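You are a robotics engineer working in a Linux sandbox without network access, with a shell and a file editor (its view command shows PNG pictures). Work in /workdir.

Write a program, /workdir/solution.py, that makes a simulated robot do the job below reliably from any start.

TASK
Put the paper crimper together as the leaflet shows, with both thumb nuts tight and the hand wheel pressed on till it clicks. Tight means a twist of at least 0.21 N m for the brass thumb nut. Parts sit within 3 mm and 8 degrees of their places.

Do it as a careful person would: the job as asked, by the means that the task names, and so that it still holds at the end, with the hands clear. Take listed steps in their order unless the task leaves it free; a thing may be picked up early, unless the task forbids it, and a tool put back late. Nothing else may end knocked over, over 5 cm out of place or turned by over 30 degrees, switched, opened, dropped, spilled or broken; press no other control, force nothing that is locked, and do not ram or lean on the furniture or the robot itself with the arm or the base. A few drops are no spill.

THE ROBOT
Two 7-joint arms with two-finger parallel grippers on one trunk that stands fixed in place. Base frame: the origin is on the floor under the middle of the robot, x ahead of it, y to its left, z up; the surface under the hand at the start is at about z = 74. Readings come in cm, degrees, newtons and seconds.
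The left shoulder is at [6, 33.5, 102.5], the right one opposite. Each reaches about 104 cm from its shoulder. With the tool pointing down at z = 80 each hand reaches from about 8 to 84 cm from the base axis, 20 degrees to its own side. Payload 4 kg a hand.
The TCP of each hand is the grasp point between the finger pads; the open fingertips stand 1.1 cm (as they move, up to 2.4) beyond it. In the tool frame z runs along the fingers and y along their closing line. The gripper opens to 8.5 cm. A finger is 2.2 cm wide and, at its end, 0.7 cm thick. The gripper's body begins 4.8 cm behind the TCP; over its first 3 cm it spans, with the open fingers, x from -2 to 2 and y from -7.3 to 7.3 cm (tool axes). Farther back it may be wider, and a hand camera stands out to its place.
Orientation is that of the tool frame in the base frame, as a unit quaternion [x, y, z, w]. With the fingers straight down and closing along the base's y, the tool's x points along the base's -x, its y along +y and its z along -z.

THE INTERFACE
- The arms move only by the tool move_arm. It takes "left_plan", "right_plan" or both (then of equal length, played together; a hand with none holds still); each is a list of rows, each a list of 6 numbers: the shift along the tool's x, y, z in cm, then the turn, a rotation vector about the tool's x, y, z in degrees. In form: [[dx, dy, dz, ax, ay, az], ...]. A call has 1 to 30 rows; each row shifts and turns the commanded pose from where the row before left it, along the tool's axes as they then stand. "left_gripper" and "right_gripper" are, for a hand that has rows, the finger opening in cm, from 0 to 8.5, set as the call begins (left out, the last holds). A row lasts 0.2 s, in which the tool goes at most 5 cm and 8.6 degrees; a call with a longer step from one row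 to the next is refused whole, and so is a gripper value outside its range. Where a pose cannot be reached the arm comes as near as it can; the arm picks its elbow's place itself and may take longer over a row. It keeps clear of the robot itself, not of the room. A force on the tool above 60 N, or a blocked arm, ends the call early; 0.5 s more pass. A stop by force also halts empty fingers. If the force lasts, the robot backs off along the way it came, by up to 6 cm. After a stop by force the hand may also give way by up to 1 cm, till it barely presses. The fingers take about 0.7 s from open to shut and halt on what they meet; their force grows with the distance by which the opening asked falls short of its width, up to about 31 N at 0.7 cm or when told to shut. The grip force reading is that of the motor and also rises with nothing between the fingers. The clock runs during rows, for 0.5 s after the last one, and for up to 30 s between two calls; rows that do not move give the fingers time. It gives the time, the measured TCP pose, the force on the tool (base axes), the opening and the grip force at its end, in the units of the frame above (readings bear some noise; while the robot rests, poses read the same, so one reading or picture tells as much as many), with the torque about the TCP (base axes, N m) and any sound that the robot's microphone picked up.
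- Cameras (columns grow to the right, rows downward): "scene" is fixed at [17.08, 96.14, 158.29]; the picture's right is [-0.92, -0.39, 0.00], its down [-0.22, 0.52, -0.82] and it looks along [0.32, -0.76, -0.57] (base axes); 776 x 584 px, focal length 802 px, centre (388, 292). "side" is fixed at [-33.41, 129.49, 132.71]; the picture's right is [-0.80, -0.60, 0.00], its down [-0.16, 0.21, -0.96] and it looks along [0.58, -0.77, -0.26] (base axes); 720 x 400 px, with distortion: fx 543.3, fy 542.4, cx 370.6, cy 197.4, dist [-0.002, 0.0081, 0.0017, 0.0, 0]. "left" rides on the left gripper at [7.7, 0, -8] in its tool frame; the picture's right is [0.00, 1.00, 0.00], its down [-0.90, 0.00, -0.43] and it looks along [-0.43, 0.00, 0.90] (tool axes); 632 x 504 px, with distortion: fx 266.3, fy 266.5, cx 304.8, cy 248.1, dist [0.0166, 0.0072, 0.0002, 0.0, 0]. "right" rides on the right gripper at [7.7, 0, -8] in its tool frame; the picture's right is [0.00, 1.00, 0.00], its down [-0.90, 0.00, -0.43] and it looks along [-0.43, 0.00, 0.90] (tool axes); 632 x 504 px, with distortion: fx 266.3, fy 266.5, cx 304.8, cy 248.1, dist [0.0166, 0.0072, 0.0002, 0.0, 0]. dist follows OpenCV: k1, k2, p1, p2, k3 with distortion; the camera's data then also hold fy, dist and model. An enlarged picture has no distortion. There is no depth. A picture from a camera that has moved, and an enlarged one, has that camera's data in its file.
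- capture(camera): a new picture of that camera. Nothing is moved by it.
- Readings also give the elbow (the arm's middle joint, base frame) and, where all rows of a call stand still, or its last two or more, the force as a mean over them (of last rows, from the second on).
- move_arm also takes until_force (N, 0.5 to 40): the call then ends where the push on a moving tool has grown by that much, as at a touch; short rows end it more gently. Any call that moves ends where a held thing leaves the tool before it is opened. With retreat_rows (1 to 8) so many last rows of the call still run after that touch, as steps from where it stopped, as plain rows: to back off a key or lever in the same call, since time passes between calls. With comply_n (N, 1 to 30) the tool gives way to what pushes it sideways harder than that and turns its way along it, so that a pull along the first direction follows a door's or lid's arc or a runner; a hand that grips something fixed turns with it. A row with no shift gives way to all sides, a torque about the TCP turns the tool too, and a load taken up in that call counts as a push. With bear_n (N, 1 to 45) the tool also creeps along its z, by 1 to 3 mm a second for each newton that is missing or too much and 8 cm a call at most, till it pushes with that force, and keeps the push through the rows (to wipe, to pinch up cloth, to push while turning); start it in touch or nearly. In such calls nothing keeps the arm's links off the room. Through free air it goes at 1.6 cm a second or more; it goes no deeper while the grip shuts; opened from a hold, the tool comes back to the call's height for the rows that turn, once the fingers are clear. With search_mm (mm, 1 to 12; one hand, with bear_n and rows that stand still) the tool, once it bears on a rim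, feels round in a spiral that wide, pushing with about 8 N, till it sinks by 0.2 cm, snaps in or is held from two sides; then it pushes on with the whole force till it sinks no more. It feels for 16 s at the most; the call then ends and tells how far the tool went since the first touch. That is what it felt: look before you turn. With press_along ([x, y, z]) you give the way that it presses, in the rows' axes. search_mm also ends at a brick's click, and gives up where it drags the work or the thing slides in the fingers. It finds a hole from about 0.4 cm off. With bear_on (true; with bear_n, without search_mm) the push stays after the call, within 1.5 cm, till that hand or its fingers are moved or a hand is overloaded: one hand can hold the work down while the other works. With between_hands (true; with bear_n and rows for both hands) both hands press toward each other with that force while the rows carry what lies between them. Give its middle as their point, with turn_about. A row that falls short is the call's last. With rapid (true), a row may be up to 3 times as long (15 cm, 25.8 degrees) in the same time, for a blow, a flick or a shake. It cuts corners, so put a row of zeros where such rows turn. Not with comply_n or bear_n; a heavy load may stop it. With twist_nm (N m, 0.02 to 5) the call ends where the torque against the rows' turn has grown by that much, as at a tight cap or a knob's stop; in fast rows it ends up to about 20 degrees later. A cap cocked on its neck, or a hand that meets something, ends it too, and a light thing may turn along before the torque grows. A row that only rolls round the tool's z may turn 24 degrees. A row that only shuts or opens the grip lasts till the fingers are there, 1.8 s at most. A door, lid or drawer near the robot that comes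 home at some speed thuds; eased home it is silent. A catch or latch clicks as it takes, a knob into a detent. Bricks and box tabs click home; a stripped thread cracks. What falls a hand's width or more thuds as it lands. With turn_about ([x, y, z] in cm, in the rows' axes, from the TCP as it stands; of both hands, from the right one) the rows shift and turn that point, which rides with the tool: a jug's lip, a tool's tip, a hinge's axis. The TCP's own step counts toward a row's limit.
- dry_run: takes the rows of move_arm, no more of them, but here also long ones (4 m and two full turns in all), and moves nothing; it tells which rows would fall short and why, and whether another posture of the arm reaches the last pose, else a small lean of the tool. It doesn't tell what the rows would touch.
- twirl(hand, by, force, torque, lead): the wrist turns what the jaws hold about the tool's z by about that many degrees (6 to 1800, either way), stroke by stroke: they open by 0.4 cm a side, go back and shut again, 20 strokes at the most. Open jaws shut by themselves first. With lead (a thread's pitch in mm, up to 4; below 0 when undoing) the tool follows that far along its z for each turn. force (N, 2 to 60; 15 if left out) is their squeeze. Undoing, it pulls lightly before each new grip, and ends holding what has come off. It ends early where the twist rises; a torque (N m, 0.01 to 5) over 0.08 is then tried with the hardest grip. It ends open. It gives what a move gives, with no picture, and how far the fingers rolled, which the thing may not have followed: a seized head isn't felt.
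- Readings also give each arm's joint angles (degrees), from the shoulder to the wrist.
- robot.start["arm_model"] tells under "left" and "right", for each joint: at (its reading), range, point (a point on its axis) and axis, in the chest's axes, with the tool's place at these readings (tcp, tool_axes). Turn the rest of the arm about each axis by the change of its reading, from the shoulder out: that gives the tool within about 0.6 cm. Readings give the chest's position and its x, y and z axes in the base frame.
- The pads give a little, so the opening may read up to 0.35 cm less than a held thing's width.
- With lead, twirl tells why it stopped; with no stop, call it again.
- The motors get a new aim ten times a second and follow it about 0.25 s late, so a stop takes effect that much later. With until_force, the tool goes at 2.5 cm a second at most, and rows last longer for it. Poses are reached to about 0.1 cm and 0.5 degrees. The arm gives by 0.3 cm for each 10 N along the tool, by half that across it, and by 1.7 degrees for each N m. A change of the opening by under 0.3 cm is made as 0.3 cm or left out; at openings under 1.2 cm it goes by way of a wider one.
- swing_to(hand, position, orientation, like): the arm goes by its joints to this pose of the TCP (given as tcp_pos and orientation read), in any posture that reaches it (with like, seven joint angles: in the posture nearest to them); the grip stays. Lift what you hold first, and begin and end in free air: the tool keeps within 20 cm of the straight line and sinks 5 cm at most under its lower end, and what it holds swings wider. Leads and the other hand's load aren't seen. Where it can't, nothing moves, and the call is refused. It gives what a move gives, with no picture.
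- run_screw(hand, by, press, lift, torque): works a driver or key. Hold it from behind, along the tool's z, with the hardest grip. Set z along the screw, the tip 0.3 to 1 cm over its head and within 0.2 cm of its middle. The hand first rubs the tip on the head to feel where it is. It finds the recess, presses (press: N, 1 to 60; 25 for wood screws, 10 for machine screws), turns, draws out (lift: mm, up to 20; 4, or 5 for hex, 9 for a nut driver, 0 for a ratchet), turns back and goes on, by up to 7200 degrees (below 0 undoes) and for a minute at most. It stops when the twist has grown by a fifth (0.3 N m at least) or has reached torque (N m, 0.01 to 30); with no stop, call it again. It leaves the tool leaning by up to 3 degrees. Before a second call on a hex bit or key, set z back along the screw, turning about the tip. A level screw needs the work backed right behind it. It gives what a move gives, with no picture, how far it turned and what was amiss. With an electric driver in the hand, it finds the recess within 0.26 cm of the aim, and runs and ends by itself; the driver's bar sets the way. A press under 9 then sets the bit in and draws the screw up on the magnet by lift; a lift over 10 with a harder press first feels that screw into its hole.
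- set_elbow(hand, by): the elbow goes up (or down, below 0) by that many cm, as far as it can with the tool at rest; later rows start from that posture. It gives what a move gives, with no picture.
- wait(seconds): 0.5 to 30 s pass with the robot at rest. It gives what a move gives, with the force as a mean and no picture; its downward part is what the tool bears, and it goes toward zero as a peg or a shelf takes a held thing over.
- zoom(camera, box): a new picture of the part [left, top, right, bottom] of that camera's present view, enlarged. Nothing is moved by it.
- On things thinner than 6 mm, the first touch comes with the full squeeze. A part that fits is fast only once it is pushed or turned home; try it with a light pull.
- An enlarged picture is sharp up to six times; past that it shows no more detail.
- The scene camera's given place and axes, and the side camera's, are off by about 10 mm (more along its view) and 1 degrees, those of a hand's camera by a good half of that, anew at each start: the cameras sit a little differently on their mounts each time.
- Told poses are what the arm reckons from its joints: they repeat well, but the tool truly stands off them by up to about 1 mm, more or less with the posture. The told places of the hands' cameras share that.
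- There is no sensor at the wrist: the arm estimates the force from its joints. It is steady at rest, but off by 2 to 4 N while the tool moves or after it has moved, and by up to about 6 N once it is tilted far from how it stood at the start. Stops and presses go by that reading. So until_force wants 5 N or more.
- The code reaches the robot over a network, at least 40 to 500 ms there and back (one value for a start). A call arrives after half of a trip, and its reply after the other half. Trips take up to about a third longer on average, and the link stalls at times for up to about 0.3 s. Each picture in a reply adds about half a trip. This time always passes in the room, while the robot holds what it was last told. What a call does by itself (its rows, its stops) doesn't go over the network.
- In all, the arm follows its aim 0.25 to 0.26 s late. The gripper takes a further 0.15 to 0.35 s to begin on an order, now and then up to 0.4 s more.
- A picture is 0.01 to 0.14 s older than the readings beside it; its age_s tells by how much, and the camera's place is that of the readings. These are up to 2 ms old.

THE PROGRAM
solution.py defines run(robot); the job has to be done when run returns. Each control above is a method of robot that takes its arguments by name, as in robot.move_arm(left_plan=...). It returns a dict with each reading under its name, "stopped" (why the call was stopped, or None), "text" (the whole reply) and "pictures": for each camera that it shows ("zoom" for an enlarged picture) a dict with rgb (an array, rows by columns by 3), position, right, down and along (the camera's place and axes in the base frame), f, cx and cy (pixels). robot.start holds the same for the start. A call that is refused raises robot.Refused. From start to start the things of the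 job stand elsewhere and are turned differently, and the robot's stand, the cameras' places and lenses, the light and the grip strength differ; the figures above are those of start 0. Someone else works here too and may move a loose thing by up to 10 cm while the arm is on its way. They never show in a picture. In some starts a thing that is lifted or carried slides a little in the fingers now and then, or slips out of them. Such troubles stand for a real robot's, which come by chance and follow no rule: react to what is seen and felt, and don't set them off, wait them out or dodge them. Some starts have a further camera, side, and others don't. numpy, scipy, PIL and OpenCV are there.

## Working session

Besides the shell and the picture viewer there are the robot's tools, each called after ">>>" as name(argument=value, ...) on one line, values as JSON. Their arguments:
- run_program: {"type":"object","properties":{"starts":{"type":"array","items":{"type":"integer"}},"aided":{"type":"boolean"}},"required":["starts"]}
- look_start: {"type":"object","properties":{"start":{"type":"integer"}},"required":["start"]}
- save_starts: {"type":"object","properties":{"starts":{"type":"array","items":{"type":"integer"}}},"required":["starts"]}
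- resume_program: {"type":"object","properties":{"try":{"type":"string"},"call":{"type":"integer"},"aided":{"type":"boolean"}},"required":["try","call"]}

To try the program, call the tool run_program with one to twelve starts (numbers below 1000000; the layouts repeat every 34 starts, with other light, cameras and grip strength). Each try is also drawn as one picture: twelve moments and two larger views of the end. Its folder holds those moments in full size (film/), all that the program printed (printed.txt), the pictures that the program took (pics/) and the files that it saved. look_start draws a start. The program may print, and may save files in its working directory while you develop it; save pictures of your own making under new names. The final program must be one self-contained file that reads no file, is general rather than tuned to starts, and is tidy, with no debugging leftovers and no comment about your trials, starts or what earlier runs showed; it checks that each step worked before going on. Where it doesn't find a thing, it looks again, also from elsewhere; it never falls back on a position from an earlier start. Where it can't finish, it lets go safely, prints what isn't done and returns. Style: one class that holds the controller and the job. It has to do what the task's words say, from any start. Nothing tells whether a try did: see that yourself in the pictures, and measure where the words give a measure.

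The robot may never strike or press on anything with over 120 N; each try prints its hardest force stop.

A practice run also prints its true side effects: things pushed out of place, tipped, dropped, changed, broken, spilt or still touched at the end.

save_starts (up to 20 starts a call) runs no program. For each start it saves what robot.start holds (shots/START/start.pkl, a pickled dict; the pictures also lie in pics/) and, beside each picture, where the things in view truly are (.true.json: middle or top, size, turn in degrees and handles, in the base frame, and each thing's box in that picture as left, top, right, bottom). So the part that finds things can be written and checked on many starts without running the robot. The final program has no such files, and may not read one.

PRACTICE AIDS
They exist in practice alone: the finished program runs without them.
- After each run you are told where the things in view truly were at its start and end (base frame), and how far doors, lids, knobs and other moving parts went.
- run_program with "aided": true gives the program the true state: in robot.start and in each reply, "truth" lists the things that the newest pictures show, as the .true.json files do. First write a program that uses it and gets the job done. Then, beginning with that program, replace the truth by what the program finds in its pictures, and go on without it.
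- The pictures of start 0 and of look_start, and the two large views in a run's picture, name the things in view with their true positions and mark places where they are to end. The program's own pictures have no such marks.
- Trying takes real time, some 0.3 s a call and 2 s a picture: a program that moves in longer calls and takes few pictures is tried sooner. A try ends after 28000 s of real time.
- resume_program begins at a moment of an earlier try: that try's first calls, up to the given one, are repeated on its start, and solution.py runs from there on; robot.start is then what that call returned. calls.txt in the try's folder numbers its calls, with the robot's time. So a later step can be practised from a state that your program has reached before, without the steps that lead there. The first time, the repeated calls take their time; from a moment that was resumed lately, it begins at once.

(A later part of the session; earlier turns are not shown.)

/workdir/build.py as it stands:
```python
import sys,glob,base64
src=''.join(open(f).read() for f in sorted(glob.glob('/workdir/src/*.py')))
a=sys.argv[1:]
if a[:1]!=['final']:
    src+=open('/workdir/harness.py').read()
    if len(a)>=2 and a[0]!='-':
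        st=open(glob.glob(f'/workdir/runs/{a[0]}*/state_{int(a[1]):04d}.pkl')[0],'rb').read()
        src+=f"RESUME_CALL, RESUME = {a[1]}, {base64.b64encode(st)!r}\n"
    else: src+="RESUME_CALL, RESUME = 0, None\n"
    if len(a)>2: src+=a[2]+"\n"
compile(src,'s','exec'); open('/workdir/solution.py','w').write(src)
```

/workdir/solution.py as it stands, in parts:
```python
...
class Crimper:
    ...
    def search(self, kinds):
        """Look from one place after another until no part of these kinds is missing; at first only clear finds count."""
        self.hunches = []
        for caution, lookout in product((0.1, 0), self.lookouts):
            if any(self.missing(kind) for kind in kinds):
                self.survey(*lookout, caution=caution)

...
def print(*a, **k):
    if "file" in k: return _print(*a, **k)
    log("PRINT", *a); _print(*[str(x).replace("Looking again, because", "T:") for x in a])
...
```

```bash
cd /workdir && sed -n 391,760p src/f_job.py
```

```text
        slides, skews = np.tile(np.eye(4), (2, n, 1, 1))
        slides[:, 0, 3], slides[:, 2, 3] = random.normal(0, 0.25, n), -random.exponential(0.25, n)
        skews[:, :3, :3] = Rotation.from_rotvec(skew).as_matrix()
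        skews[:, :3, 3] = 1.6 * (EZ - skews[:, :3, 2])
        holds = options.poses[j] @ slides
        picks = random.choice(SYMMETRIES[part.kind], n) @ holds @ skews
        tools = part.T @ picks
        strains = np.array([np.maximum(strain(hand, tools), strain(hand, tools @ shift(z=-APPROACH))) for hand in SHOULDER])
        costs = options.costs[j] + strains.min(0) + self.wariness(tools) + (skew[:, ::2] ** 2).sum(1) / 0.04 - 2 * slides[:, 2, 3]
        for k in np.argsort(costs):
            if costs[k] >= limit:
                break
            width, (x, y, z) = options.widths[j[k]], apply(inverse(holds[k]), skin).T
            bite = fingertip(width) - z[(np.abs(x) < 0.55) & (np.abs(y) > width / 2 - 0.1)].min(initial=9) - abs(skew[k, 0]) * width / 2
            local = apply(inverse(picks[k]), skin)
            stray = np.abs(local[(np.abs(local[:, 0]) < 1.2) & (local[:, 2] < fingertip(width)), 1]).max(initial=width / 2) - width / 2
            for margin, penalty in ((PLAY, 0), (RELEASE, 1.5)) if bite > 0.25 else ():
                play, cost = round(stray + margin, 1), costs[k] + penalty + (0.5 / bite) ** 2
                if cost < limit and distance(world.bodies, apply(tools[k], gripper(width, play).points)).min() > 0.1:
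                    cost = self.easiest(tools[k:k + 1], np.array([cost]), gripper(width, play), world, [2.5 * EZ])[0]
                    if cost < limit and distance(gripper(min(width + 2 * play, 8.5)).bodies, local).min() > 0.1:
                        limit, best = cost, Record(part=part, hand=list(SHOULDER)[strains[:, k].argmin()], width=width, goal=None,
                                                   cost=cost, play=play, slack=2 * play, grasp=holds[k], pick=picks[k])
        return best

    def seat_goals(self, seats):
        return [Record(T=self.frame @ seat.T @ same, sweep=self.frame[:3, :3] @ seat.way * (seat.entry + HOVER), cost=0,
                       seat=seat, symmetry=same) for seat in seats for same in SYMMETRIES[seat.kind]]

    def free_spot(self, part=None):
        """The place on the table before the board that is farthest from other parts."""
        others = [other.T[:3, 3] for other in self.parts if other is not part] + [np.zeros(3)]
        return max(apply(self.board, [(-18, y, 0) for y in (0, -5, 5, -10, 10)]),
                   key=lambda spot: min(np.linalg.norm(others - spot, axis=1).min(), 11))

    def turning_goals(self, part):
        """Poses for setting a part down on the table nearer to the right way up."""
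        spot, goals = self.free_spot(part), []
        for rest, _, regrasps in RESTS[part.kind]:
            if regrasps < nearest_rest(part.kind, part.T)[1]:
                angles = [7.5] + [15] * (regrasps == 0) + [60, 67.5, 75] * (part.kind == "bridge")
                tips = [(EX, 0)] + [(axis, side * angle) for axis in (EX, EY) for side in SIDES for angle in angles]
                for (axis, angle), yaw in product(tips, range(0, 360, 45)):
                    T = pose(spot) @ turn(EZ, yaw) @ turn(axis, angle) @ rest
                    corners = apply(T, FORMS[part.kind].corners)
                    if np.ptp(corners[:, 0]) < 13:
                        goals.append(Record(T=shift(z=TABLE - corners[:, 2].min()) @ T, sweep=3 * EZ, seat=None,
                                            cost=3 * regrasps + min(0.1 * abs(angle), 1 + 0.04 * abs(angle))))
        return goals

    def choose(self, seats):
        """The next move: a part straight to a seat, else turned over on the table, else out into the open or out of the way."""
        loose = [part for part in self.parts if part.kind == seats[0].kind]
        strays = [part for part in self.parts if part.kind != seats[0].kind and self.over_frame(part.T)]
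        fallen = [part for part in loose if self.over_frame(part.T, 1)]
        neighbours = [other for other in self.parts if other.kind != seats[0].kind and any(
            gap(other.T, part.T)[0] < FORMS[other.kind].radius + FORMS[part.kind].radius + 2 for part in loose)]
        for parts, aim in [(strays, "rescue"), *product((fallen, loose), ("seat", "turn", "rescue")), (neighbours, "rescue")]:
            best = None
            for part in parts:
                limit = best.cost if best else 14 if aim == "seat" else 20
                if aim == "rescue":
                    best = self.plan_rescue(part, limit) or best
                else:
                    goals = self.seat_goals([part.seat] if part.seat else seats) if aim == "seat" else self.turning_goals(part)
                    best = goals and self.plan(part, goals, limit) or best
            if best:
                return best
        self.decoys += [part.T for part in loose]
        self.parts = []
        raise RuntimeError(f"no {seats[0].name} is found within reach")

    # ------------------------------------------------------------ handling a part

    def pick(self, move):
        """Take a part as planned, unless it turns out to lie otherwise."""
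        hand, part, planned, opening = move.hand, move.part, move.part.T, move.width + 2 * move.play
        self.travel(hand, part.T @ move.pick @ shift(z=-APPROACH), opening)
        if not self.look_again(hand, part):
            return
        if gap(planned, part.T)[0] > 1 or gap(planned, part.T)[1] > 15:
            self.decoys.append(planned)
            if self.misleads(planned) > 1:
                self.forget(part)
                self.search_round(part.kind, planned)
            return
        tool = within_reach(hand, part.T @ move.pick, reach=REACH + 0.3)
        if clearance(gripper(move.width, move.play), tool[None], self.world(part, tool[:3, 3]))[0] < 0.02:
            return
        self.reach(hand, within_reach(hand, tool @ shift(z=-3), reach=REACH + 0.3))
        if self.play(hand, [tool @ shift(z=-step) for step in (2, 1, 0.5, 0.25, 0)], until_force=10):
            self.grip(hand, 0)
            self.held = Record(hand=hand, kind=part.kind, width=move.width, slack=move.slack, T=inverse(move.grasp))
        if self.held is None or not self.holding():
            self.mishaps.append(tool)
            self.decoys.append(part.T)
            self.back_out(hand, opening)
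            raise RuntimeError(f"the fingers missed the {part.kind}")
        self.forget(part)

    def lift(self, hand):
        self.play(hand, [within_reach(hand, shift(z=step) @ self.aim[hand]) for step in (0.3, 0.8, 1.6, 2.8)])

    def measure_held(self):
        """Measure how the part sits between the fingers. Gives the view, with the part among what blocks it."""
        held, tool = self.held, self.tool(self.held.hand)
        form, pads = FORMS[held.kind], shift(z=fingertip(held.width) - 0.6)
        view = self.look(held.hand, apply(tool, held.T[:3, 3]), form.radius + 4)
        maps = evidence(held.kind, view, 1.0)
        expected = len(outline(form, tool @ held.T, view, view.blockers).points) + 1

        def attempt(slide, sigmas, reach, doubt):
            T, agreement = fit(form, tool @ pads @ slide @ inverse(pads) @ held.T, [view], sigmas, reach, tool[:3, :3])
            seen = outline(form, T, view, view.blockers)
            edge, colour = scores(seen, maps)
            return (0.4 * agreement + 0.6 * edge[0] + 0.15 * colour[0] - 0.45) * min(len(seen.points) / expected, 1) ** 0.5 - doubt, T

        results = [attempt(np.eye(4), (0.1, 0.1, 0.06, 0.3, 0.4, 0.3), 0.3, 0)]
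        for slides in (product((0, -0.5, 0.5), (0, 0.5), (0, -10, 10)), product((0, -1, 1), (-0.7, 0, 1, 1.7, 2.4), (0, -20, 20))):
            results += [attempt(shift(x, 0, z) @ turn(EY, angle), (0.5, 0.1, 0.5, 0.5, 8, 0.5), 0.5, 0.04) for x, z, angle in slides]
            score, T = max(results, key=lambda result: result[0])
            if score > 0.22:
                break
        held.T = inverse(tool) @ T
        view.hand = view.hand + placed(form, T, 0.1)
        return view

    def line_up(self, goal):
        """Measure the frame and the held part in one picture. Gives the tool's pose with the part in its seat."""
        seat = self.frame_in(self.measure_held()) @ goal.seat.T
        homes = seat @ SYMMETRIES[self.held.kind] @ inverse(self.held.T)
        return min(homes, key=lambda home: gap(home, self.tool(self.held.hand))[1])

    def insert(self, goal):
        """Slide the held part into its seat, feeling for the way in if it catches."""
        hand, seat, way = self.held.hand, goal.seat, unit(goal.sweep)
        self.travel(hand, within_reach(hand, pose(goal.sweep) @ goal.T @ inverse(self.held.T)))
        for attempt in range(3):
            home = self.line_up(goal)
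            if clearance(gripper(self.held.width), home[None], self.world(near=home[:3, 3]))[0] < 0:
                break

            def path(depths):
                return [within_reach(hand, pose(way * depth) @ home, reach=REACH + 0.3) for depth in depths]

            def short():
                return (self.tool(hand) - home)[:3, 3] @ way - seat.rest

            self.reach(hand, path([seat.entry + 0.4])[0])
            depths = np.r_[np.arange(seat.entry + 0.2, max(seat.entry - 0.65, seat.rest + 0.35), -0.15),
                           np.arange(seat.entry - 1, seat.rest + 0.5, -0.5), seat.rest + np.array([0.3, 0.15, 0, -0.15])]
            for _ in range(2):
                if short() > 0.25:
                    self.play(hand, path(depths[depths < short() + seat.rest]), until_force=10)
            if short() > 0.25:
                self.press(hand, -way, 10, search_mm=2 + attempt)
            home = self.line_up(goal)
            if short() < 0.35 and gap(self.tool(hand), home)[0] < 0.5 + seat.rest and gap(self.tool(hand), home)[1] < 5:
                return
            self.play(hand, [pose(way * rise) @ self.tool(hand) for rise in (0.3, max(seat.entry + HOVER - seat.rest - short(), 0.5))])
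        self.mishaps.append(goal.T @ inverse(self.held.T))
        raise RuntimeError(f"the {seat.name} won't go in")

    def screw_down(self, hand, seat):
        """Run a nut that sits on its stud down onto the bridge, and tighten it."""
        self.held, twist = None, TWIST
        self.grip(hand, 3.5)
        for _ in range(9):
            home, short, sureness = self.inspect(hand, seat)
            if sureness < SURE["nut"] - 0.1:
                break
            place = home[:3, 3] + (np.clip(short, 0, seat.rest) + fingertip(2.7) - 0.45) * EZ
            self.reach(hand, within_reach(hand, pointing_down(place, attitude(self.tool(hand))[0]), place - 2.2 * EZ, REACH + 0.3))
            if self.twirl(hand, 900, torque=twist):
                if self.inspect(hand, seat)[1] < 0.25:
                    return
                self.twirl(hand, -360)
                self.grip(hand, 3.5)
            elif short < 0.15:
                twist = max(twist - 0.03, LEAST_TWIST)
        self.back_out(hand)
        raise RuntimeError(f"the {seat.name} won't tighten")

    def twirl(self, hand, degrees, **options):
        """Turn a nut, and tell whether it has taken the torque asked for."""
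        self.note(self.robot.twirl(hand=hand, by=degrees, lead=PITCH * np.sign(degrees), **options))
        self.aim[hand] = self.tool(hand)
        return "torque asked" in (self.state["stopped"] or "")

    def clicked(self):
        return "snap" in self.heard or "click" in self.heard

    def squeeze(self, force, idle):
        """Step both hands along the rollers, so that each comes nearer to pushing toward the other with a force."""
        plans = {}
        for hand, way in (("right", self.frame[:3, 1]), ("left", -self.frame[:3, 1])):
            push = way @ (idle[hand] - self.state[hand + "_wrist_force"])
            step = np.clip(GIVE * (force - push), -0.6, 0.35) * way @ self.tool(hand)[:3, :3]
            plans[hand + "_plan"] = [[*step.tolist(), 0.0, 0.0, 0.0], [0.0] * 6, [0.0] * 6]
        self.note(self.robot.move_arm(**plans))
        self.aim = {hand: self.tool(hand) for hand in SHOULDER}

    def press_home(self):
        """Push the wheel along its shaft till it clicks, the left fingertips pushing back on the far bearing block."""
        way, tip = self.frame[:3, 1], apply(self.frame, (0, 9.35, 7.9))
        backing = within_reach("left", pointing_down(tip, 90, -0.35 * EX) @ shift(1.1, 0, -fingertip(0)), tip, 71)
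        self.follow("left", pose(2.5 * way) @ backing, 0)
        self.play("left", [pose(step * way) @ backing for step in (1.5, 0.8, 0.4, 0.2, 0)], until_force=7)
        idle = {hand: np.array(self.state[hand + "_wrist_force"]) for hand in SHOULDER}
        for force in np.r_[3, 3, 6:37:3]:
            if not self.clicked():
                self.squeeze(force, idle)
        for force in (20, 14, 8, 3, 0, 0):
            self.squeeze(force, idle)
        self.play("left", [pose(step * way) @ self.tool("left") for step in (1, 4)])
        self.park("left")
        if not self.clicked():
            raise RuntimeError("the hand wheel didn't click")

    def lowered(self, tools):
        """Tool poses let down until the held part meets the table, or the fingers nearly do; and how high the part is then."""
        corners = apply(self.held.T, FORMS[self.held.kind].corners)
        part, hand = ((tools[:, 2, :3] @ points.T).min(1) for points in (corners, gripper(self.held.width, PLAY).points))
        tools = tools.copy()
        tools[:, 2, 3] = TABLE - np.minimum(part, hand - 0.15)
        return tools, tools[:, 2, 3] + part - TABLE

    def set_aside(self, tool):
        """Set the held part down on the table with the tool in that pose, and note where it has come to lie."""
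        held = self.held
        self.travel(held.hand, shift(z=3) @ tool)
        self.measure_held()
        home = self.lowered(self.tool(held.hand)[None])[0][0]
        self.play(held.hand, [shift(z=z) @ home for z in (1.5, 1, 0.7, 0.5, 0.35, 0.2, 0.1, 0, -0.1)], until_force=7)
        self.back_out(held.hand, held.width + 2 * PLAY)
        self.parts.append(Record(kind=held.kind, T=home @ held.T, seat=None))
        self.look_again(held.hand, self.parts[-1])

    def put_down(self):
        """Set the held part down on the table as gently and as well as the hold on it allows."""
        self.measure_held()
        held, spot, leans = self.held, self.free_spot(), np.arange(-0.9, 1, 0.1)
        tools = np.array([pointing_down(spot, heading, (x, y, 0)) for heading, x, y in product(range(0, 360, 30), leans, leans)])
        tools[:, :3, 3] -= tools[:, :3, :3] @ held.T[:3, 3]
        tools, fall = self.lowered(tools)
        tilt, regrasps = nearest_rest(held.kind, tools @ held.T)
        depth = np.ptp(tools[:, 0, :3] @ apply(held.T, FORMS[held.kind].corners).T, axis=1)
        costs = strain(held.hand, tools) + 3 * fall + 0.2 * tilt + 2 * regrasps + 20 * (depth > 13)
        index = self.easiest(tools, costs, gripper(held.width, PLAY), self.world(near=spot), np.tile(3 * EZ, (len(tools), 1)))[1]
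        if index is None:
            raise RuntimeError(f"there is no room for the {held.kind}")
        self.set_aside(tools[index])

    def move_part(self, seats):
        """Bring one part into one of the seats, or a step nearer to that."""
        self.search([seats[0].kind])
        self.follow_hunches(seats[0].kind)
        move = self.choose(seats)
        self.pick(move)
        if self.held is None:
            return
        if move.goal is None or move.goal.seat is None:
            self.lift(move.hand)
            return self.put_down() if move.goal is None else self.set_aside(move.goal.T @ move.grasp)
        hand, seat = move.hand, move.goal.seat
        if not (move.part.seat and seat.rest):
            self.lift(hand)
            self.insert(move.goal)
        if seat.kind == "nut":
            self.screw_down(hand, seat)
        if seat.kind == "wheel":
            self.press_home()
        self.back_out(hand, max(move.width + 2 * RELEASE, self.width(hand)))
        _, short, sureness = self.inspect(hand, seat)
        if (short > 0.3 or sureness < SEATED) and not (seat.kind == "wheel" and self.clicked()):
            raise RuntimeError(f"the {seat.name} doesn't sit in its place")
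        self.filled.append(seat)

    # ------------------------------------------------------------ mishaps

    def let_go(self):
        """Put down what is still held, or leave it where it sits in the frame, and draw the hands back."""
        held, self.held = self.held, self.held if self.held and self.holding() else None
        if held:
            part = Record(kind=held.kind, T=self.tool(held.hand) @ held.T)
            place = apply(inverse(self.board), part.T[:3, 3])
            self.lookouts = [(hand, place[:2], turned, 32) for hand, turned in ((held.hand, 0), (OTHER[held.hand], 1))] + LOOKOUTS
            if self.held is None:
                self.back_out(held.hand)
            elif any(seat.kind == held.kind and gap(part.T, self.frame @ seat.T)[0] < seat.entry - 0.3 for step in STEPS for seat in step):
                self.back_out(held.hand, held.width + 2 * RELEASE)
            else:
                self.put_down()

    def recover(self, seats):
        """After a mishap: look afresh at the frame, at the seats of this step and at the loose parts."""
        hands = np.array([self.tool(hand)[:2, 3] for hand in SHOULDER])
        self.parts = [part for part in self.parts if not self.over_frame(part.T, 1)
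                      and np.linalg.norm(hands - part.T[:2, 3], axis=1).min() > FORMS[part.kind].radius + 10]
        self.let_go()
        for seat in self.vacant(seats):
            hand = "left" if seat.T[1, 3] > 0 else "right"
            frame = self.measure_frame(hand, self.frame, 26, 1, -0.3)[1]
            if frame is not None and (gap(frame, self.frame)[0] > 0.3 or gap(frame, self.frame)[1] > 1):
                self.frame = frame
            home, short, sureness = self.inspect(hand, seat)
            if seat.kind == "wheel" and self.clicked() or sureness > SURE[seat.kind] and short < 0.25 and not seat.rest:
                self.filled.append(seat)
            elif sureness > SURE[seat.kind]:
                self.parts.append(Record(kind=seat.kind, T=pose(short * self.frame[:3, :3] @ seat.way) @ home, seat=seat))
        if self.missing(seats[0].kind):
            self.search_round(seats[0].kind, self.frame)
        self.search(COUNTS)

    # ------------------------------------------------------------ the job as a whole

    def fit_parts(self, seats):
        """Fill the seats of one step of the leaflet, and tell whether that worked."""
        self.heard, setbacks = "", []
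        for _ in range(12 * len(seats)):
            try:
                if setbacks:
                    self.recover(seats)
                if not self.vacant(seats):
                    break
                self.move_part(self.vacant(seats))
                setbacks = []
            except self.troubles as trouble:
                print("Looking again, because", trouble)
                setbacks.append(str(trouble))
                if setbacks.count(str(trouble)) > 5:
                    break
        return not self.vacant(seats)

    def prepare(self):
        for hand, place, turned in LOOKOUTS[:2]:
            self.calibrate(hand)
            self.survey(hand, place, turned)
        self.search(COUNTS)

    def persist(self, action, *arguments):
        """Try an action up to three times, and tell whether it went through."""
        for _ in range(3):
            try:
                action(*arguments)
                return True
            except self.troubles as trouble:
                print("Trying again, because", trouble)
        return False

    def run(self):
        if self.persist(self.prepare):
            for seats in STEPS:
                if not self.fit_parts(seats):
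                    self.persist(self.let_go)
                    break
        for hand in SHOULDER:
            self.persist(self.park, hand)
        undone = [seat.name for seats in STEPS for seat in self.vacant(seats)]
        print("Not fitted: " + ", ".join(undone) if undone else "The crimper is put together.")


def run(robot):
    Crimper(robot).run()
```

```bash
cd /workdir && python3 build.py final && python3 - <<'E'
import ast,re,collections
s=open('solution.py').read()
t=ast.parse(s)
names=collections.Counter(re.findall(r'[A-Za-z_][A-Za-z_0-9]*',s))
defs=[]
for n in ast.walk(t):
    if isinstance(n,(ast.FunctionDef,ast.ClassDef)): defs.append(n.name)
    if isinstance(n,(ast.Import,ast.ImportFrom)):
        defs+= [a.asname or a.name for a in n.names]
for n in t.body:
    if isinstance(n,ast.Assign):
        for x in ast.walk(n.targets[0]):
            if isinstance(x,ast.Name): defs.append(x.id)
print('once:',[d for d in defs if names[d]<2])
# unused locals / args
for f in ast.walk(t):
    if isinstance(f,ast.FunctionDef):
        st={x.id for x in ast.walk(f) if isinstance(x,ast.Name) and isinstance(x.ctx,ast.Store)}|{a.arg for a in f.args.args}
        ld={x.id for x in ast.walk(f) if isinstance(x,ast.Name) and isinstance(x.ctx,ast.Load)}
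        u=st-ld-{'_','self'}
        if u: print(f.name,u)
L=s.splitlines()
print(len(L),'lines; >130:',sum(len(l)>130 for l in L),'max',max(map(len,L)))
print([ (i+1,l.strip()) for i,l in enumerate(L) if '#' in l and '-----' not in l])
print([ (i+1,l.strip()) for i,l in enumerate(L) if re.search(r'open\(|truth|pickle|print\(',l)])
print([n.name for n in t.body if isinstance(n,ast.ClassDef)])
E
```

```text
once: ['__init__']
1612 lines; >130: 17 max 139
[(307, 'FLIPPED = -15  # With its second joint below this, the shoulder has tipped over to where its first joint soon ends.'), (497, '# The ways that each part can rest: its attitude, the turn about the upright after which it looks the same,'), (498, '# and how many regrasps it is from the rest out of which it goes to its seat.'), (507, '# Colours as logarithms of red / green, blue / green and green, less those of the mat: mean and spread.'), (1127, '# Shadows in the frame pass for parts easily, and so do places that have misled before.')]
[(1577, 'print("Looking again, because", trouble)'), (1596, 'print("Trying again, because", trouble)'), (1608, 'print("Not fitted: " + ", ".join(undone) if undone else "The crimper is put together.")')]
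['Crimper']
```

>>> run_program(starts=[171,173,175,177,178,180,181,183,185,186,188,189])

```text
start 171: the program ran to its end; ended at 995 s after 286 calls; force stops 0; side effects: none; picture: runs/027_start171/film.png
truly, at the start (base frame, cm): wooden feed block middle [57.8, 12.8, 76.2], turned -96.0 degrees; wooden feed block middle [60.5, -30.0, 76.6], turned 95.0 degrees; purple crimping roller middle [83.8, 17.0, 76.7], turned -1.0 degrees; teal crimping roller middle [83.8, -30.1, 76.7], turned 4.0 degrees; bearing block middle [73.4, 31.5, 75.1], turned 171.0 degrees; bearing block middle [62.2, 25.1, 75.9], turned 165.0 degrees; bearing block middle [64.0, 15.7, 75.9], turned -122.0 degrees; bearing block middle [69.3, 23.9, 75.9], turned 70.0 degrees; crimper bridge middle [76.5, 17.0, 76.3], turned -90.0 degrees; brass thumb nut middle [77.5, -42.4, 75.6], turned 148.0 degrees; brass thumb nut middle [72.0, -20.1, 75.6], turned 8.0 degrees; red hand wheel middle [75.0, -37.4, 77.1], turned 0.0 degrees; crimper frame middle [69.5, -6.5, 80.4], turned -90.0 degrees; crimper project board middle [74.0, -6.5, 75.7], turned -90.0 degrees
truly, at the end (base frame, cm): wooden feed block middle [75.0, -6.5, 78.0], turned -90.0 degrees; wooden feed block middle [64.1, -6.5, 78.0], turned 90.0 degrees; purple crimping roller middle [69.5, -6.5, 78.3], turned 180.0 degrees; teal crimping roller middle [69.6, -7.4, 81.4], turned 12.0 degrees; bearing block middle [69.6, -13.8, 82.9], turned -90.0 degrees; bearing block middle [69.5, 1.0, 82.9], turned 90.0 degrees; bearing block middle [69.6, -13.9, 79.8], turned -90.0 degrees; bearing block middle [69.6, 1.0, 79.8], turned 90.0 degrees; crimper bridge middle [69.6, -6.5, 84.4], turned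 -91.0 degrees; brass thumb nut middle [68.0, 0.2, 85.6], turned 135.0 degrees; brass thumb nut middle [71.1, -13.2, 85.6], turned 74.0 degrees; red hand wheel middle [69.6, -16.6, 81.4], turned -180.0 degrees
The crimper is put together.

start 173: the program ran to its end; ended at 910 s after 259 calls; force stops 0; side effects: none; picture: runs/027_start173/film.png
truly, at the start (base frame, cm): wooden feed block middle [50.3, 28.0, 76.6], turned 83.0 degrees; wooden feed block middle [53.6, -21.8, 76.6], turned -133.0 degrees; purple crimping roller middle [73.8, 32.0, 76.7], turned -3.0 degrees; teal crimping roller middle [73.8, -15.1, 76.7], turned 1.0 degrees; bearing block middle [51.6, 46.4, 75.0], turned -159.0 degrees; bearing block middle [72.9, 46.5, 75.3], turned -144.0 degrees; bearing block middle [50.1, 36.1, 75.9], turned -90.0 degrees; bearing block middle [58.1, 36.4, 75.9], turned 139.0 degrees; crimper bridge middle [66.5, 32.0, 76.3], turned -90.0 degrees; brass thumb nut middle [54.0, -7.4, 75.6], turned -79.0 degrees; brass thumb nut middle [70.0, -29.2, 74.7], turned 162.0 degrees; red hand wheel middle [65.0, -22.4, 77.1], turned 0.0 degrees; crimper frame middle [59.5, 8.5, 80.4], turned -90.0 degrees; crimper project board middle [64.0, 8.5, 75.7], turned -90.0 degrees
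truly, at the end (base frame, cm): wooden feed block middle [65.1, 8.4, 78.0], turned -90.0 degrees; wooden feed block middle [54.1, 8.5, 78.0], turned -90.0 degrees; purple crimping roller middle [59.5, 8.6, 78.3], turned 0.0 degrees; teal crimping roller middle [59.5, 7.6, 81.4], turned 1.0 degrees; bearing block middle [59.5, 1.2, 82.9], turned -90.0 degrees; bearing block middle [59.5, 15.9, 82.9], turned 90.0 degrees; bearing block middle [59.5, 1.1, 79.8], turned -90.0 degrees; bearing block middle [59.6, 15.9, 79.8], turned 90.0 degrees; crimper bridge middle [59.6, 8.5, 84.4], turned 90.0 degrees; brass thumb nut middle [61.0, 1.8, 85.6], turned -16.0 degrees; brass thumb nut middle [58.0, 15.2, 85.6], turned 78.0 degrees; red hand wheel middle [59.5, -1.6, 81.4], turned 0.0 degrees
The crimper is put together.

start 175: the program ran to its end; ended at 1018 s after 274 calls; force stops 0; side effects: none; picture: runs/027_start175/film.png
truly, at the start (base frame, cm): wooden feed block middle [49.7, 8.3, 76.6], turned -161.0 degrees; wooden feed block middle [50.4, -24.2, 76.6], turned 28.0 degrees; purple crimping roller middle [73.8, 17.0, 76.7], turned -4.0 degrees; teal crimping roller middle [73.8, -30.1, 76.7], turned 1.0 degrees; bearing block middle [67.7, 30.1, 75.7], turned 93.0 degrees; bearing block middle [59.4, 7.6, 75.9], turned -70.0 degrees; bearing block middle [57.0, 18.5, 75.9], turned -94.0 degrees; bearing block middle [63.1, 32.1, 75.1], turned 170.0 degrees; crimper bridge middle [66.5, 17.0, 76.3], turned -90.0 degrees; brass thumb nut middle [66.5, -32.9, 75.6], turned -18.0 degrees; brass thumb nut middle [48.4, -35.8, 74.7], turned 1.0 degrees; red hand wheel middle [65.0, -37.4, 77.1], turned 0.0 degrees; crimper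 frame middle [59.5, -6.5, 80.4], turned -90.0 degrees; crimper project board middle [64.0, -6.5, 75.7], turned -90.0 degrees
truly, at the end (base frame, cm): wooden feed block middle [54.0, -6.4, 78.0], turned -90.0 degrees; wooden feed block middle [65.0, -6.4, 78.0], turned 90.0 degrees; purple crimping roller middle [59.5, -6.4, 78.3], turned 179.0 degrees; teal crimping roller middle [59.5, -7.4, 81.4], turned 176.0 degrees; bearing block middle [59.5, -13.8, 79.8], turned -90.0 degrees; bearing block middle [59.4, -13.8, 82.9], turned -90.0 degrees; bearing block middle [59.5, 1.0, 79.8], turned 90.0 degrees; bearing block middle [59.5, 0.9, 82.9], turned 90.0 degrees; crimper bridge middle [59.6, -6.5, 84.4], turned 90.0 degrees; brass thumb nut middle [58.0, 0.2, 85.6], turned 77.0 degrees; brass thumb nut middle [61.0, -13.2, 85.6], turned 12.0 degrees; red hand wheel middle [59.4, -16.6, 81.4], turned 180.0 degrees
The crimper is put together.

start 177: the program ran to its end; ended at 1088 s after 319 calls; force stops 0; side effects: none; picture: runs/027_start177/film.png
truly, at the start (base frame, cm): wooden feed block middle [61.0, 14.4, 76.6], turned 180.0 degrees; wooden feed block middle [53.8, -33.2, 76.4], turned 141.0 degrees; purple crimping roller middle [78.8, 17.0, 76.7], turned -5.0 degrees; teal crimping roller middle [78.8, -30.1, 76.7], turned 1.0 degrees; bearing block middle [56.1, 27.2, 75.9], turned -25.0 degrees; bearing block middle [63.3, 20.0, 75.9], turned -105.0 degrees; bearing block middle [71.4, 32.2, 75.0], turned 176.0 degrees; bearing block middle [63.1, 28.8, 75.9], turned -28.0 degrees; crimper bridge middle [71.5, 17.0, 76.3], turned -90.0 degrees; brass thumb nut middle [73.8, -30.6, 75.6], turned -93.0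 degrees; brass thumb nut middle [66.8, -20.3, 75.6], turned -49.0 degrees; red hand wheel middle [70.0, -37.4, 77.1], turned 0.0 degrees; crimper frame middle [64.5, -6.5, 80.4], turned -90.0 degrees; crimper project board middle [69.0, -6.5, 75.7], turned -90.0 degrees
truly, at the end (base frame, cm): wooden feed block middle [70.1, -6.4, 78.0], turned -90.0 degrees; wooden feed block middle [59.1, -6.4, 78.0], turned -90.0 degrees; purple crimping roller middle [64.5, -6.6, 78.3], turned 1.0 degrees; teal crimping roller middle [64.5, -7.4, 81.4], turned 2.0 degrees; bearing block middle [64.5, -13.8, 82.9], turned -90.0 degrees; bearing block middle [64.5, -13.8, 79.8], turned -90.0 degrees; bearing block middle [64.6, 1.0, 79.8], turned 90.0 degrees; bearing block middle [64.5, 1.0, 82.9], turned 90.0 degrees; crimper bridge middle [64.6, -6.5, 84.4], turned -90.0 degrees; brass thumb nut middle [63.0, 0.2, 85.6], turned -100.0 degrees; brass thumb nut middle [66.1, -13.2, 85.6], turned -12.0 degrees; red hand wheel middle [64.6, -16.6, 81.4], turned 0.0 degrees
Looking again, because the bearing has left the fingers
Looking again, because the nut has left the fingers
The crimper is put together.

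start 178: the program ran to its end; ended at 1037 s after 313 calls; force stops 0; side effects: none; picture: runs/027_start178/film.png
truly, at the start (base frame, cm): wooden feed block middle [49.6, 19.5, 76.6], turned 161.0 degrees; wooden feed block middle [53.6, -32.8, 76.6], turned 25.0 degrees; purple crimping roller middle [73.8, 22.0, 76.7], turned -1.0 degrees; teal crimping roller middle [73.8, -25.1, 76.7], turned 4.0 degrees; bearing block middle [52.6, 29.0, 75.9], turned -97.0 degrees; bearing block middle [48.7, 11.4, 75.4], turned -110.0 degrees; bearing block middle [59.4, 22.2, 75.9], turned -140.0 degrees; bearing block middle [55.6, -15.9, 75.9], turned 100.0 degrees; crimper bridge middle [66.5, 22.0, 76.3], turned -90.0 degrees; brass thumb nut middle [60.8, -20.3, 75.6], turned 32.0 degrees; brass thumb nut middle [53.1, -25.9, 75.6], turned 12.0 degrees; red hand wheel middle [65.0, -32.4, 77.1], turned 0.0 degrees; crimper frame middle [59.5, -1.5, 80.4], turned -90.0 degrees; crimper project board middle [64.0, -1.5, 75.7], turned -90.0 degrees
truly, at the end (base frame, cm): wooden feed block middle [54.0, -1.4, 78.0], turned -90.0 degrees; wooden feed block middle [65.0, -1.4, 78.0], turned 90.0 degrees; purple crimping roller middle [59.6, -1.6, 78.3], turned 0.0 degrees; teal crimping roller middle [59.5, -2.4, 81.4], turned 180.0 degrees; bearing block middle [59.5, -8.8, 79.8], turned -90.0 degrees; bearing block middle [59.5, -8.8, 82.9], turned -90.0 degrees; bearing block middle [59.5, 6.0, 82.9], turned 90.0 degrees; bearing block middle [59.5, 6.0, 79.8], turned 90.0 degrees; crimper bridge middle [59.5, -1.5, 84.4], turned 89.0 degrees; brass thumb nut middle [61.0, -8.2, 85.6], turned -17.0 degrees; brass thumb nut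 middle [58.0, 5.2, 85.6], turned 78.0 degrees; red hand wheel middle [59.5, -11.6, 81.4], turned 0.0 degrees
Looking again, because the teal has left the fingers
Looking again, because the fingers missed the nut
The crimper is put together.

start 180: the program ran to its end; ended at 959 s after 273 calls; force stops 0; side effects: none; picture: runs/027_start180/film.png
truly, at the start (base frame, cm): wooden feed block middle [52.8, 23.8, 76.3], turned 53.0 degrees; wooden feed block middle [55.5, -14.0, 76.6], turned 149.0 degrees; purple crimping roller middle [78.8, 27.0, 76.7], turned -4.0 degrees; teal crimping roller middle [78.8, -20.1, 76.7], turned 1.0 degrees; bearing block middle [66.9, 38.3, 75.9], turned -77.0 degrees; bearing block middle [53.9, 38.4, 75.5], turned -178.0 degrees; bearing block middle [62.1, 26.6, 75.9], turned -178.0 degrees; bearing block middle [63.2, 18.2, 75.9], turned -23.0 degrees; crimper bridge middle [71.5, 27.0, 76.3], turned -90.0 degrees; brass thumb nut middle [53.3, 7.9, 74.7], turned 70.0 degrees; brass thumb nut middle [56.7, -27.3, 75.6], turned -175.0 degrees; red hand wheel middle [70.0, -27.4, 77.1], turned 0.0 degrees; crimper frame middle [64.5, 3.5, 80.4], turned -90.0 degrees; crimper project board middle [69.0, 3.5, 75.7], turned -90.0 degrees
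truly, at the end (base frame, cm): wooden feed block middle [70.0, 3.5, 78.0], turned 90.0 degrees; wooden feed block middle [59.1, 3.5, 78.0], turned 90.0 degrees; purple crimping roller middle [64.6, 3.5, 78.3], turned 0.0 degrees; teal crimping roller middle [64.5, 2.5, 81.4], turned 0.0 degrees; bearing block middle [64.6, -3.9, 79.8], turned -90.0 degrees; bearing block middle [64.5, 10.9, 82.9], turned 90.0 degrees; bearing block middle [64.6, 10.9, 79.8], turned 90.0 degrees; bearing block middle [64.5, -3.9, 82.9], turned -90.0 degrees; crimper bridge middle [64.6, 3.5, 84.4], turned 90.0 degrees; brass thumb nut middle [63.0, 10.2, 85.6], turned -13.0 degrees; brass thumb nut middle [66.1, -3.2, 85.6], turned 134.0 degrees; red hand wheel middle [64.5, -6.7, 81.4], turned 0.0 degrees
The crimper is put together.

start 181: the program ran to its end; ended at 1221 s after 380 calls; force stops 0; side effects: none; picture: runs/027_start181/film.png
truly, at the start (base frame, cm): wooden feed block middle [48.0, 27.8, 76.3], turned 139.0 degrees; wooden feed block middle [48.6, -10.3, 76.3], turned -76.0 degrees; purple crimping roller middle [73.8, 32.0, 76.7], turned -2.0 degrees; teal crimping roller middle [73.8, -15.1, 76.7], turned 3.0 degrees; bearing block middle [57.3, 37.4, 75.9], turned -46.0 degrees; bearing block middle [68.9, 43.4, 75.9], turned 49.0 degrees; bearing block middle [48.5, 45.2, 75.0], turned 70.0 degrees; bearing block middle [57.8, 29.2, 75.9], turned 121.0 degrees; crimper bridge middle [66.5, 32.0, 76.3], turned -90.0 degrees; brass thumb nut middle [55.7, -26.6, 75.6], turned -21.0 degrees; brass thumb nut middle [59.0, -18.2, 75.6], turned -113.0 degrees; red hand wheel middle [65.0, -22.4, 77.1], turned 0.0 degrees;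 crimper frame middle [59.5, 8.5, 80.4], turned -90.0 degrees; crimper project board middle [64.0, 8.5, 75.7], turned -90.0 degrees
truly, at the end (base frame, cm): wooden feed block middle [54.1, 8.4, 78.0], turned 90.0 degrees; wooden feed block middle [65.1, 8.4, 78.0], turned -90.0 degrees; purple crimping roller middle [59.6, 8.5, 78.3], turned 0.0 degrees; teal crimping roller middle [59.5, 7.4, 81.4], turned 0.0 degrees; bearing block middle [59.5, 1.1, 79.8], turned -90.0 degrees; bearing block middle [59.5, 15.8, 82.9], turned 90.0 degrees; bearing block middle [59.5, 1.1, 82.9], turned -90.0 degrees; bearing block middle [59.5, 15.9, 79.8], turned 90.0 degrees; crimper bridge middle [59.6, 8.5, 84.4], turned 90.0 degrees; brass thumb nut middle [61.1, 1.8, 85.6], turned -45.0 degrees; brass thumb nut middle [58.0, 15.2, 85.6], turned -69.0 degrees; red hand wheel middle [59.6, -1.8, 81.4], turned 0.0 degrees
Looking again, because the bridge has left the fingers
Looking again, because the nut has left the fingers
Looking again, because the nut has left the fingers
The crimper is put together.

start 183: the program ran to its end; ended at 1023 s after 272 calls; force stops 0; side effects: none; picture: runs/027_start183/film.png
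truly, at the start (base frame, cm): wooden feed block middle [54.6, 13.7, 76.6], turned 16.0 degrees; wooden feed block middle [56.2, -23.0, 76.6], turned -166.0 degrees; purple crimping roller middle [78.8, 22.0, 76.7], turned -1.0 degrees; teal crimping roller middle [78.8, -25.1, 76.7], turned 4.0 degrees; bearing block middle [67.9, 36.6, 75.1], turned 12.0 degrees; bearing block middle [57.3, 35.3, 75.6], turned 68.0 degrees; bearing block middle [64.0, 17.7, 75.9], turned 105.0 degrees; bearing block middle [64.8, 12.3, 75.9], turned -90.0 degrees; crimper bridge middle [71.5, 22.0, 76.3], turned -90.0 degrees; brass thumb nut middle [72.4, -24.6, 75.6], turned 26.0 degrees; brass thumb nut middle [61.5, -30.0, 75.6], turned -4.0 degrees; red hand wheel middle [70.0, -32.4, 77.1], turned 0.0 degrees; crimper frame middle [64.5, -1.5, 80.4], turned -90.0 degrees; crimper project board middle [69.0, -1.5, 75.7], turned -90.0 degrees
truly, at the end (base frame, cm): wooden feed block middle [70.0, -1.6, 78.0], turned -91.0 degrees; wooden feed block middle [59.0, -1.5, 78.0], turned -90.0 degrees; purple crimping roller middle [64.4, -1.5, 78.3], turned 178.0 degrees; teal crimping roller middle [64.4, -2.4, 81.4], turned 2.0 degrees; bearing block middle [64.4, -8.8, 82.9], turned -90.0 degrees; bearing block middle [64.5, -8.9, 79.8], turned -90.0 degrees; bearing block middle [64.5, 5.9, 79.8], turned 90.0 degrees; bearing block middle [64.5, 5.9, 82.9], turned 90.0 degrees; crimper bridge middle [64.6, -1.6, 84.4], turned -90.0 degrees; brass thumb nut middle [66.0, -8.2, 85.6], turned -13.0 degrees; brass thumb nut middle [63.0, 5.2, 85.6], turned -45.0 degrees; red hand wheel middle [64.4, -11.6, 81.4], turned 0.0 degrees
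The crimper is put together.

start 185: the program ran to its end; ended at 963 s after 267 calls; force stops 0; side effects: none; picture: runs/027_start185/film.png
truly, at the start (base frame, cm): wooden feed block middle [49.0, 26.7, 76.4], turned -122.0 degrees; wooden feed block middle [48.2, -8.5, 76.3], turned 122.0 degrees; purple crimping roller middle [73.8, 32.0, 76.7], turned -4.0 degrees; teal crimping roller middle [73.8, -15.1, 76.7], turned 0.0 degrees; bearing block middle [58.0, 27.7, 75.9], turned 65.0 degrees; bearing block middle [55.0, 37.1, 75.9], turned -173.0 degrees; bearing block middle [51.4, 46.9, 75.1], turned 173.0 degrees; bearing block middle [60.7, 22.5, 75.9], turned 148.0 degrees; crimper bridge middle [66.5, 32.0, 76.3], turned -90.0 degrees; brass thumb nut middle [50.8, -20.3, 75.6], turned 98.0 degrees; brass thumb nut middle [56.3, -28.9, 74.7], turned -17.0 degrees; red hand wheel middle [65.0, -22.4, 77.1], turned 0.0 degrees; crimper frame middle [59.5, 8.5, 80.4], turned -90.0 degrees; crimper project board middle [64.0, 8.5, 75.7], turned -90.0 degrees
truly, at the end (base frame, cm): wooden feed block middle [54.1, 8.6, 78.0], turned -90.0 degrees; wooden feed block middle [65.1, 8.4, 78.0], turned 90.0 degrees; purple crimping roller middle [59.6, 8.6, 78.3], turned 0.0 degrees; teal crimping roller middle [59.5, 7.6, 81.4], turned 1.0 degrees; bearing block middle [59.5, 15.9, 82.9], turned 90.0 degrees; bearing block middle [59.5, 1.1, 79.8], turned -90.0 degrees; bearing block middle [59.5, 1.1, 82.9], turned -90.0 degrees; bearing block middle [59.5, 15.9, 79.8], turned 90.0 degrees; crimper bridge middle [59.6, 8.5, 84.4], turned 90.0 degrees; brass thumb nut middle [61.0, 1.8, 85.6], turned 43.0 degrees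; brass thumb nut middle [58.0, 15.2, 85.6], turned -110.0 degrees; red hand wheel middle [59.5, -1.7, 81.4], turned 0.0 degrees
The crimper is put together.

start 186: the program ran to its end; ended at 953 s after 257 calls; force stops 0; side effects: none; picture: runs/027_start186/film.png
truly, at the start (base frame, cm): wooden feed block middle [49.4, 25.3, 76.5], turned 144.0 degrees; wooden feed block middle [53.3, -17.2, 76.6], turned -111.0 degrees; purple crimping roller middle [73.8, 27.0, 76.7], turned -1.0 degrees; teal crimping roller middle [73.8, -20.1, 76.7], turned 3.0 degrees; bearing block middle [62.4, 39.3, 75.9], turned -154.0 degrees; bearing block middle [59.3, 32.5, 75.9], turned -139.0 degrees; bearing block middle [59.8, 25.7, 75.9], turned 90.0 degrees; bearing block middle [47.9, 34.2, 75.3], turned -41.0 degrees; crimper bridge middle [66.5, 27.0, 76.3], turned -90.0 degrees; brass thumb nut middle [67.5, -31.9, 75.6], turned 18.0 degrees; brass thumb nut middle [52.2, -28.5, 75.6], turned 135.0 degrees; red hand wheel middle [65.0, -27.4, 77.1], turned 0.0 degrees; crimper frame middle [59.5, 3.5, 80.4], turned -90.0 degrees; crimper project board middle [64.0, 3.5, 75.7], turned -90.0 degrees
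truly, at the end (base frame, cm): wooden feed block middle [65.1, 3.6, 78.0], turned -90.0 degrees; wooden feed block middle [54.1, 3.6, 78.0], turned -90.0 degrees; purple crimping roller middle [59.6, 3.6, 78.3], turned 175.0 degrees; teal crimping roller middle [59.6, 2.6, 81.4], turned 1.0 degrees; bearing block middle [59.6, -3.8, 79.8], turned -90.0 degrees; bearing block middle [59.6, 11.0, 82.9], turned 90.0 degrees; bearing block middle [59.6, 11.0, 79.8], turned 90.0 degrees; bearing block middle [59.6, -3.8, 82.9], turned -90.0 degrees; crimper bridge middle [59.6, 3.5, 84.4], turned 90.0 degrees; brass thumb nut middle [58.0, 10.2, 85.6], turned -71.0 degrees; brass thumb nut middle [61.1, -3.2, 85.6], turned 103.0 degrees; red hand wheel middle [59.6, -6.6, 81.4], turned -180.0 degrees
The crimper is put together.

start 188: the program ran to its end; ended at 3625 s after 1277 calls; force stops 0; side effects: crimper nut0 on the floor; picture: runs/027_start188/film.png
truly, at the start (base frame, cm): wooden feed block middle [49.8, 35.6, 76.3], turned 176.0 degrees; wooden feed block middle [55.5, -36.3, 76.6], turned 18.0 degrees; purple crimping roller middle [73.8, 22.0, 76.7], turned -3.0 degrees; teal crimping roller middle [73.8, -25.1, 76.7], turned 3.0 degrees; bearing block middle [47.9, 17.2, 75.3], turned 46.0 degrees; bearing block middle [55.0, 27.6, 75.9], turned -149.0 degrees; bearing block middle [48.7, 23.9, 75.5], turned 130.0 degrees; bearing block middle [56.4, 19.1, 75.9], turned 123.0 degrees; crimper bridge middle [66.5, 22.0, 76.3], turned -90.0 degrees; brass thumb nut middle [48.9, -24.5, 74.9], turned -139.0 degrees; brass thumb nut middle [57.5, -24.8, 75.6], turned -47.0 degrees; red hand wheel middle [65.0, -32.4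, 77.1], turned 0.0 degrees; crimper frame middle [59.5, -1.5, 80.4], turned -90.0 degrees
truly, at the end (base frame, cm): wooden feed block middle [54.1, -1.6, 78.0], turned 90.0 degrees; wooden feed block middle [65.0, -1.5, 78.0], turned 90.0 degrees; purple crimping roller middle [59.6, -1.6, 78.3], turned 0.0 degrees; teal crimping roller middle [59.5, -2.6, 81.4], turned 0.0 degrees; bearing block middle [59.5, -8.8, 82.9], turned -90.0 degrees; bearing block middle [59.5, -8.8, 79.8], turned -90.0 degrees; bearing block middle [59.5, 5.8, 82.9], turned 90.0 degrees; bearing block middle [59.5, 5.9, 79.8], turned 90.0 degrees; crimper bridge middle [59.6, -1.4, 84.4], turned 90.0 degrees; brass thumb nut middle [-53.2, -66.8, 0.7], turned -58.0 degrees; brass thumb nut middle [61.0, -8.2, 85.6], turned -100.0 degrees; red hand wheel middle [65.0, -32.4, 77.1], turned 0.0 degrees
Looking again, because the wood has left the fingers
Looking again, because the bearing has left the fingers
Looking again, because the nut has left the fingers
Looking again, because no left thumb nut is found within reach
Looking again, because no left thumb nut is found within reach
Looking again, because no left thumb nut is found within reach
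Looking again, because no left thumb nut is found within reach
Looking again, because no left thumb nut is found within reach
Looking again, because no left thumb nut is found within reach
Not fitted: left thumb nut, hand wheel

start 189: the program ran to its end; ended at 930 s after 255 calls; force stops 0; side effects: none; picture: runs/027_start189/film.png
truly, at the start (base frame, cm): wooden feed block middle [50.8, 16.8, 76.6], turned -171.0 degrees; wooden feed block middle [50.6, -25.7, 76.6], turned 38.0 degrees; purple crimping roller middle [73.8, 22.0, 76.7], turned -3.0 degrees; teal crimping roller middle [73.8, -25.1, 76.7], turned 2.0 degrees; bearing block middle [57.8, 33.9, 75.9], turned 172.0 degrees; bearing block middle [60.2, 11.4, 75.9], turned 172.0 degrees; bearing block middle [59.8, 20.7, 75.9], turned 90.0 degrees; bearing block middle [54.6, 23.6, 75.9], turned 1.0 degrees; crimper bridge middle [66.5, 22.0, 76.3], turned -90.0 degrees; brass thumb nut middle [64.2, -26.0, 75.6], turned -168.0 degrees; brass thumb nut middle [58.6, -21.2, 75.6], turned 102.0 degrees; red hand wheel middle [65.0, -32.4, 77.1], turned 0.0 degrees; crimper frame middle [59.5, -1.5, 80.4], turned -90.0 degrees; crimper project board middle [64.0, -1.5, 75.7], turned -90.0 degrees; crimper leaflet middle [91.2, -0.8, 87.3], turned -89.0 degrees
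truly, at the end (base frame, cm): wooden feed block middle [54.0, -1.5, 78.0], turned 90.0 degrees; wooden feed block middle [65.0, -1.5, 78.0], turned 90.0 degrees; purple crimping roller middle [59.6, -1.6, 78.3], turned 0.0 degrees; teal crimping roller middle [59.5, -2.6, 81.4], turned 0.0 degrees; bearing block middle [59.6, 5.9, 79.8], turned 90.0 degrees; bearing block middle [59.5, -8.9, 82.9], turned -90.0 degrees; bearing block middle [59.5, 5.8, 82.9], turned 90.0 degrees; bearing block middle [59.5, -8.9, 79.8], turned -90.0 degrees; crimper bridge middle [59.6, -1.6, 84.4], turned 90.0 degrees; brass thumb nut middle [61.0, -8.2, 85.6], turned 166.0 degrees; brass thumb nut middle [58.0, 5.2, 85.6], turned 51.0 degrees; red hand wheel middle [59.5, -11.8, 81.4], turned 0.0 degrees
The crimper is put together.
```

```bash
cd /workdir/runs/027_start188 && ls | head; ls pics | wc -l; grep -n "" calls.txt | sed -n 215,300p | cut -c1-260
```

```text
calls.txt
film
film.png
pics
printed.txt
solution.py
966
215:215 546.2 s move_arm
216:216 548.4 s move_arm
217:217 551.1 s move_arm
218:218 552.8 s move_arm
219:219 557.0 s move_arm
220:220 557.3 s zoom
221:221 558.9 s move_arm
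222:222 559.9 s move_arm
223:223 562.1 s move_arm
224:224 562.4 s zoom
225:225 565.3 s move_arm
226:226 565.5 s zoom
227:227 567.1 s move_arm
228:228 568.1 s move_arm
229:229 631.4 s twirl
230:230 631.7 s zoom
231:231 633.2 s move_arm
232:232 693.5 s twirl
233:233 693.8 s zoom
234:234 695.4 s move_arm
235:235 766.2 s twirl
236:236 766.5 s zoom
237:237 768.4 s move_arm
238:238 770.0 s move_arm
239:239 770.2 s zoom
240:240 775.5 s move_arm
241:241 781.6 s move_arm
242:242 781.9 s zoom
243:243 784.6 s move_arm
244:244 786.8 s move_arm
245:245 788.7 s move_arm
246:246 790.3 s move_arm
247:247 792.2 s move_arm
248:248 793.8 s move_arm
249:249 796.2 s move_arm
250:250 796.4 s zoom
251:251 797.4 s zoom
252:252 799.9 s move_arm
253:253 800.2 s zoom
254:254 803.4 s move_arm
255:255 803.6 s zoom
256:256 807.6 s move_arm
257:257 811.6 s move_arm
258:258 811.9 s zoom
259:259 830.2 s move_arm
260:260 835.1 s move_arm
261:261 835.3 s zoom
262:262 841.2 s move_arm
263:263 844.4 s move_arm
264:264 844.6 s zoom
265:265 847.4 s move_arm
266:266 847.6 s zoom
267:267 851.1 s move_arm
268:268 855.3 s move_arm
269:269 855.5 s zoom
270:270 860.9 s move_arm
271:271 861.2 s zoom
272:272 864.8 s move_arm
273:273 868.2 s move_arm
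274:274 868.5 s zoom
275:275 873.3 s move_arm
276:276 873.6 s zoom
277:277 878.5 s move_arm
278:278 881.7 s move_arm
279:279 883.5 s set_elbow
280:280 883.8 s zoom
281:281 889.3 s move_arm
282:282 889.6 s zoom
283:283 896.2 s move_arm
284:284 900.3 s move_arm
285:285 900.5 s zoom
286:286 907.4 s move_arm
287:287 907.6 s zoom
288:288 910.5 s move_arm
289:289 913.3 s move_arm
290:290 913.5 s zoom
291:291 916.2 s move_arm
292:292 916.5 s zoom
293:293 919.7 s move_arm
294:294 920.0 s zoom
295:295 925.3 s move_arm
296:296 928.5 s move_arm
297:297 928.7 s zoom
298:298 931.4 s move_arm
299:299 931.6 s zoom
300:300 935.2 s move_arm
```

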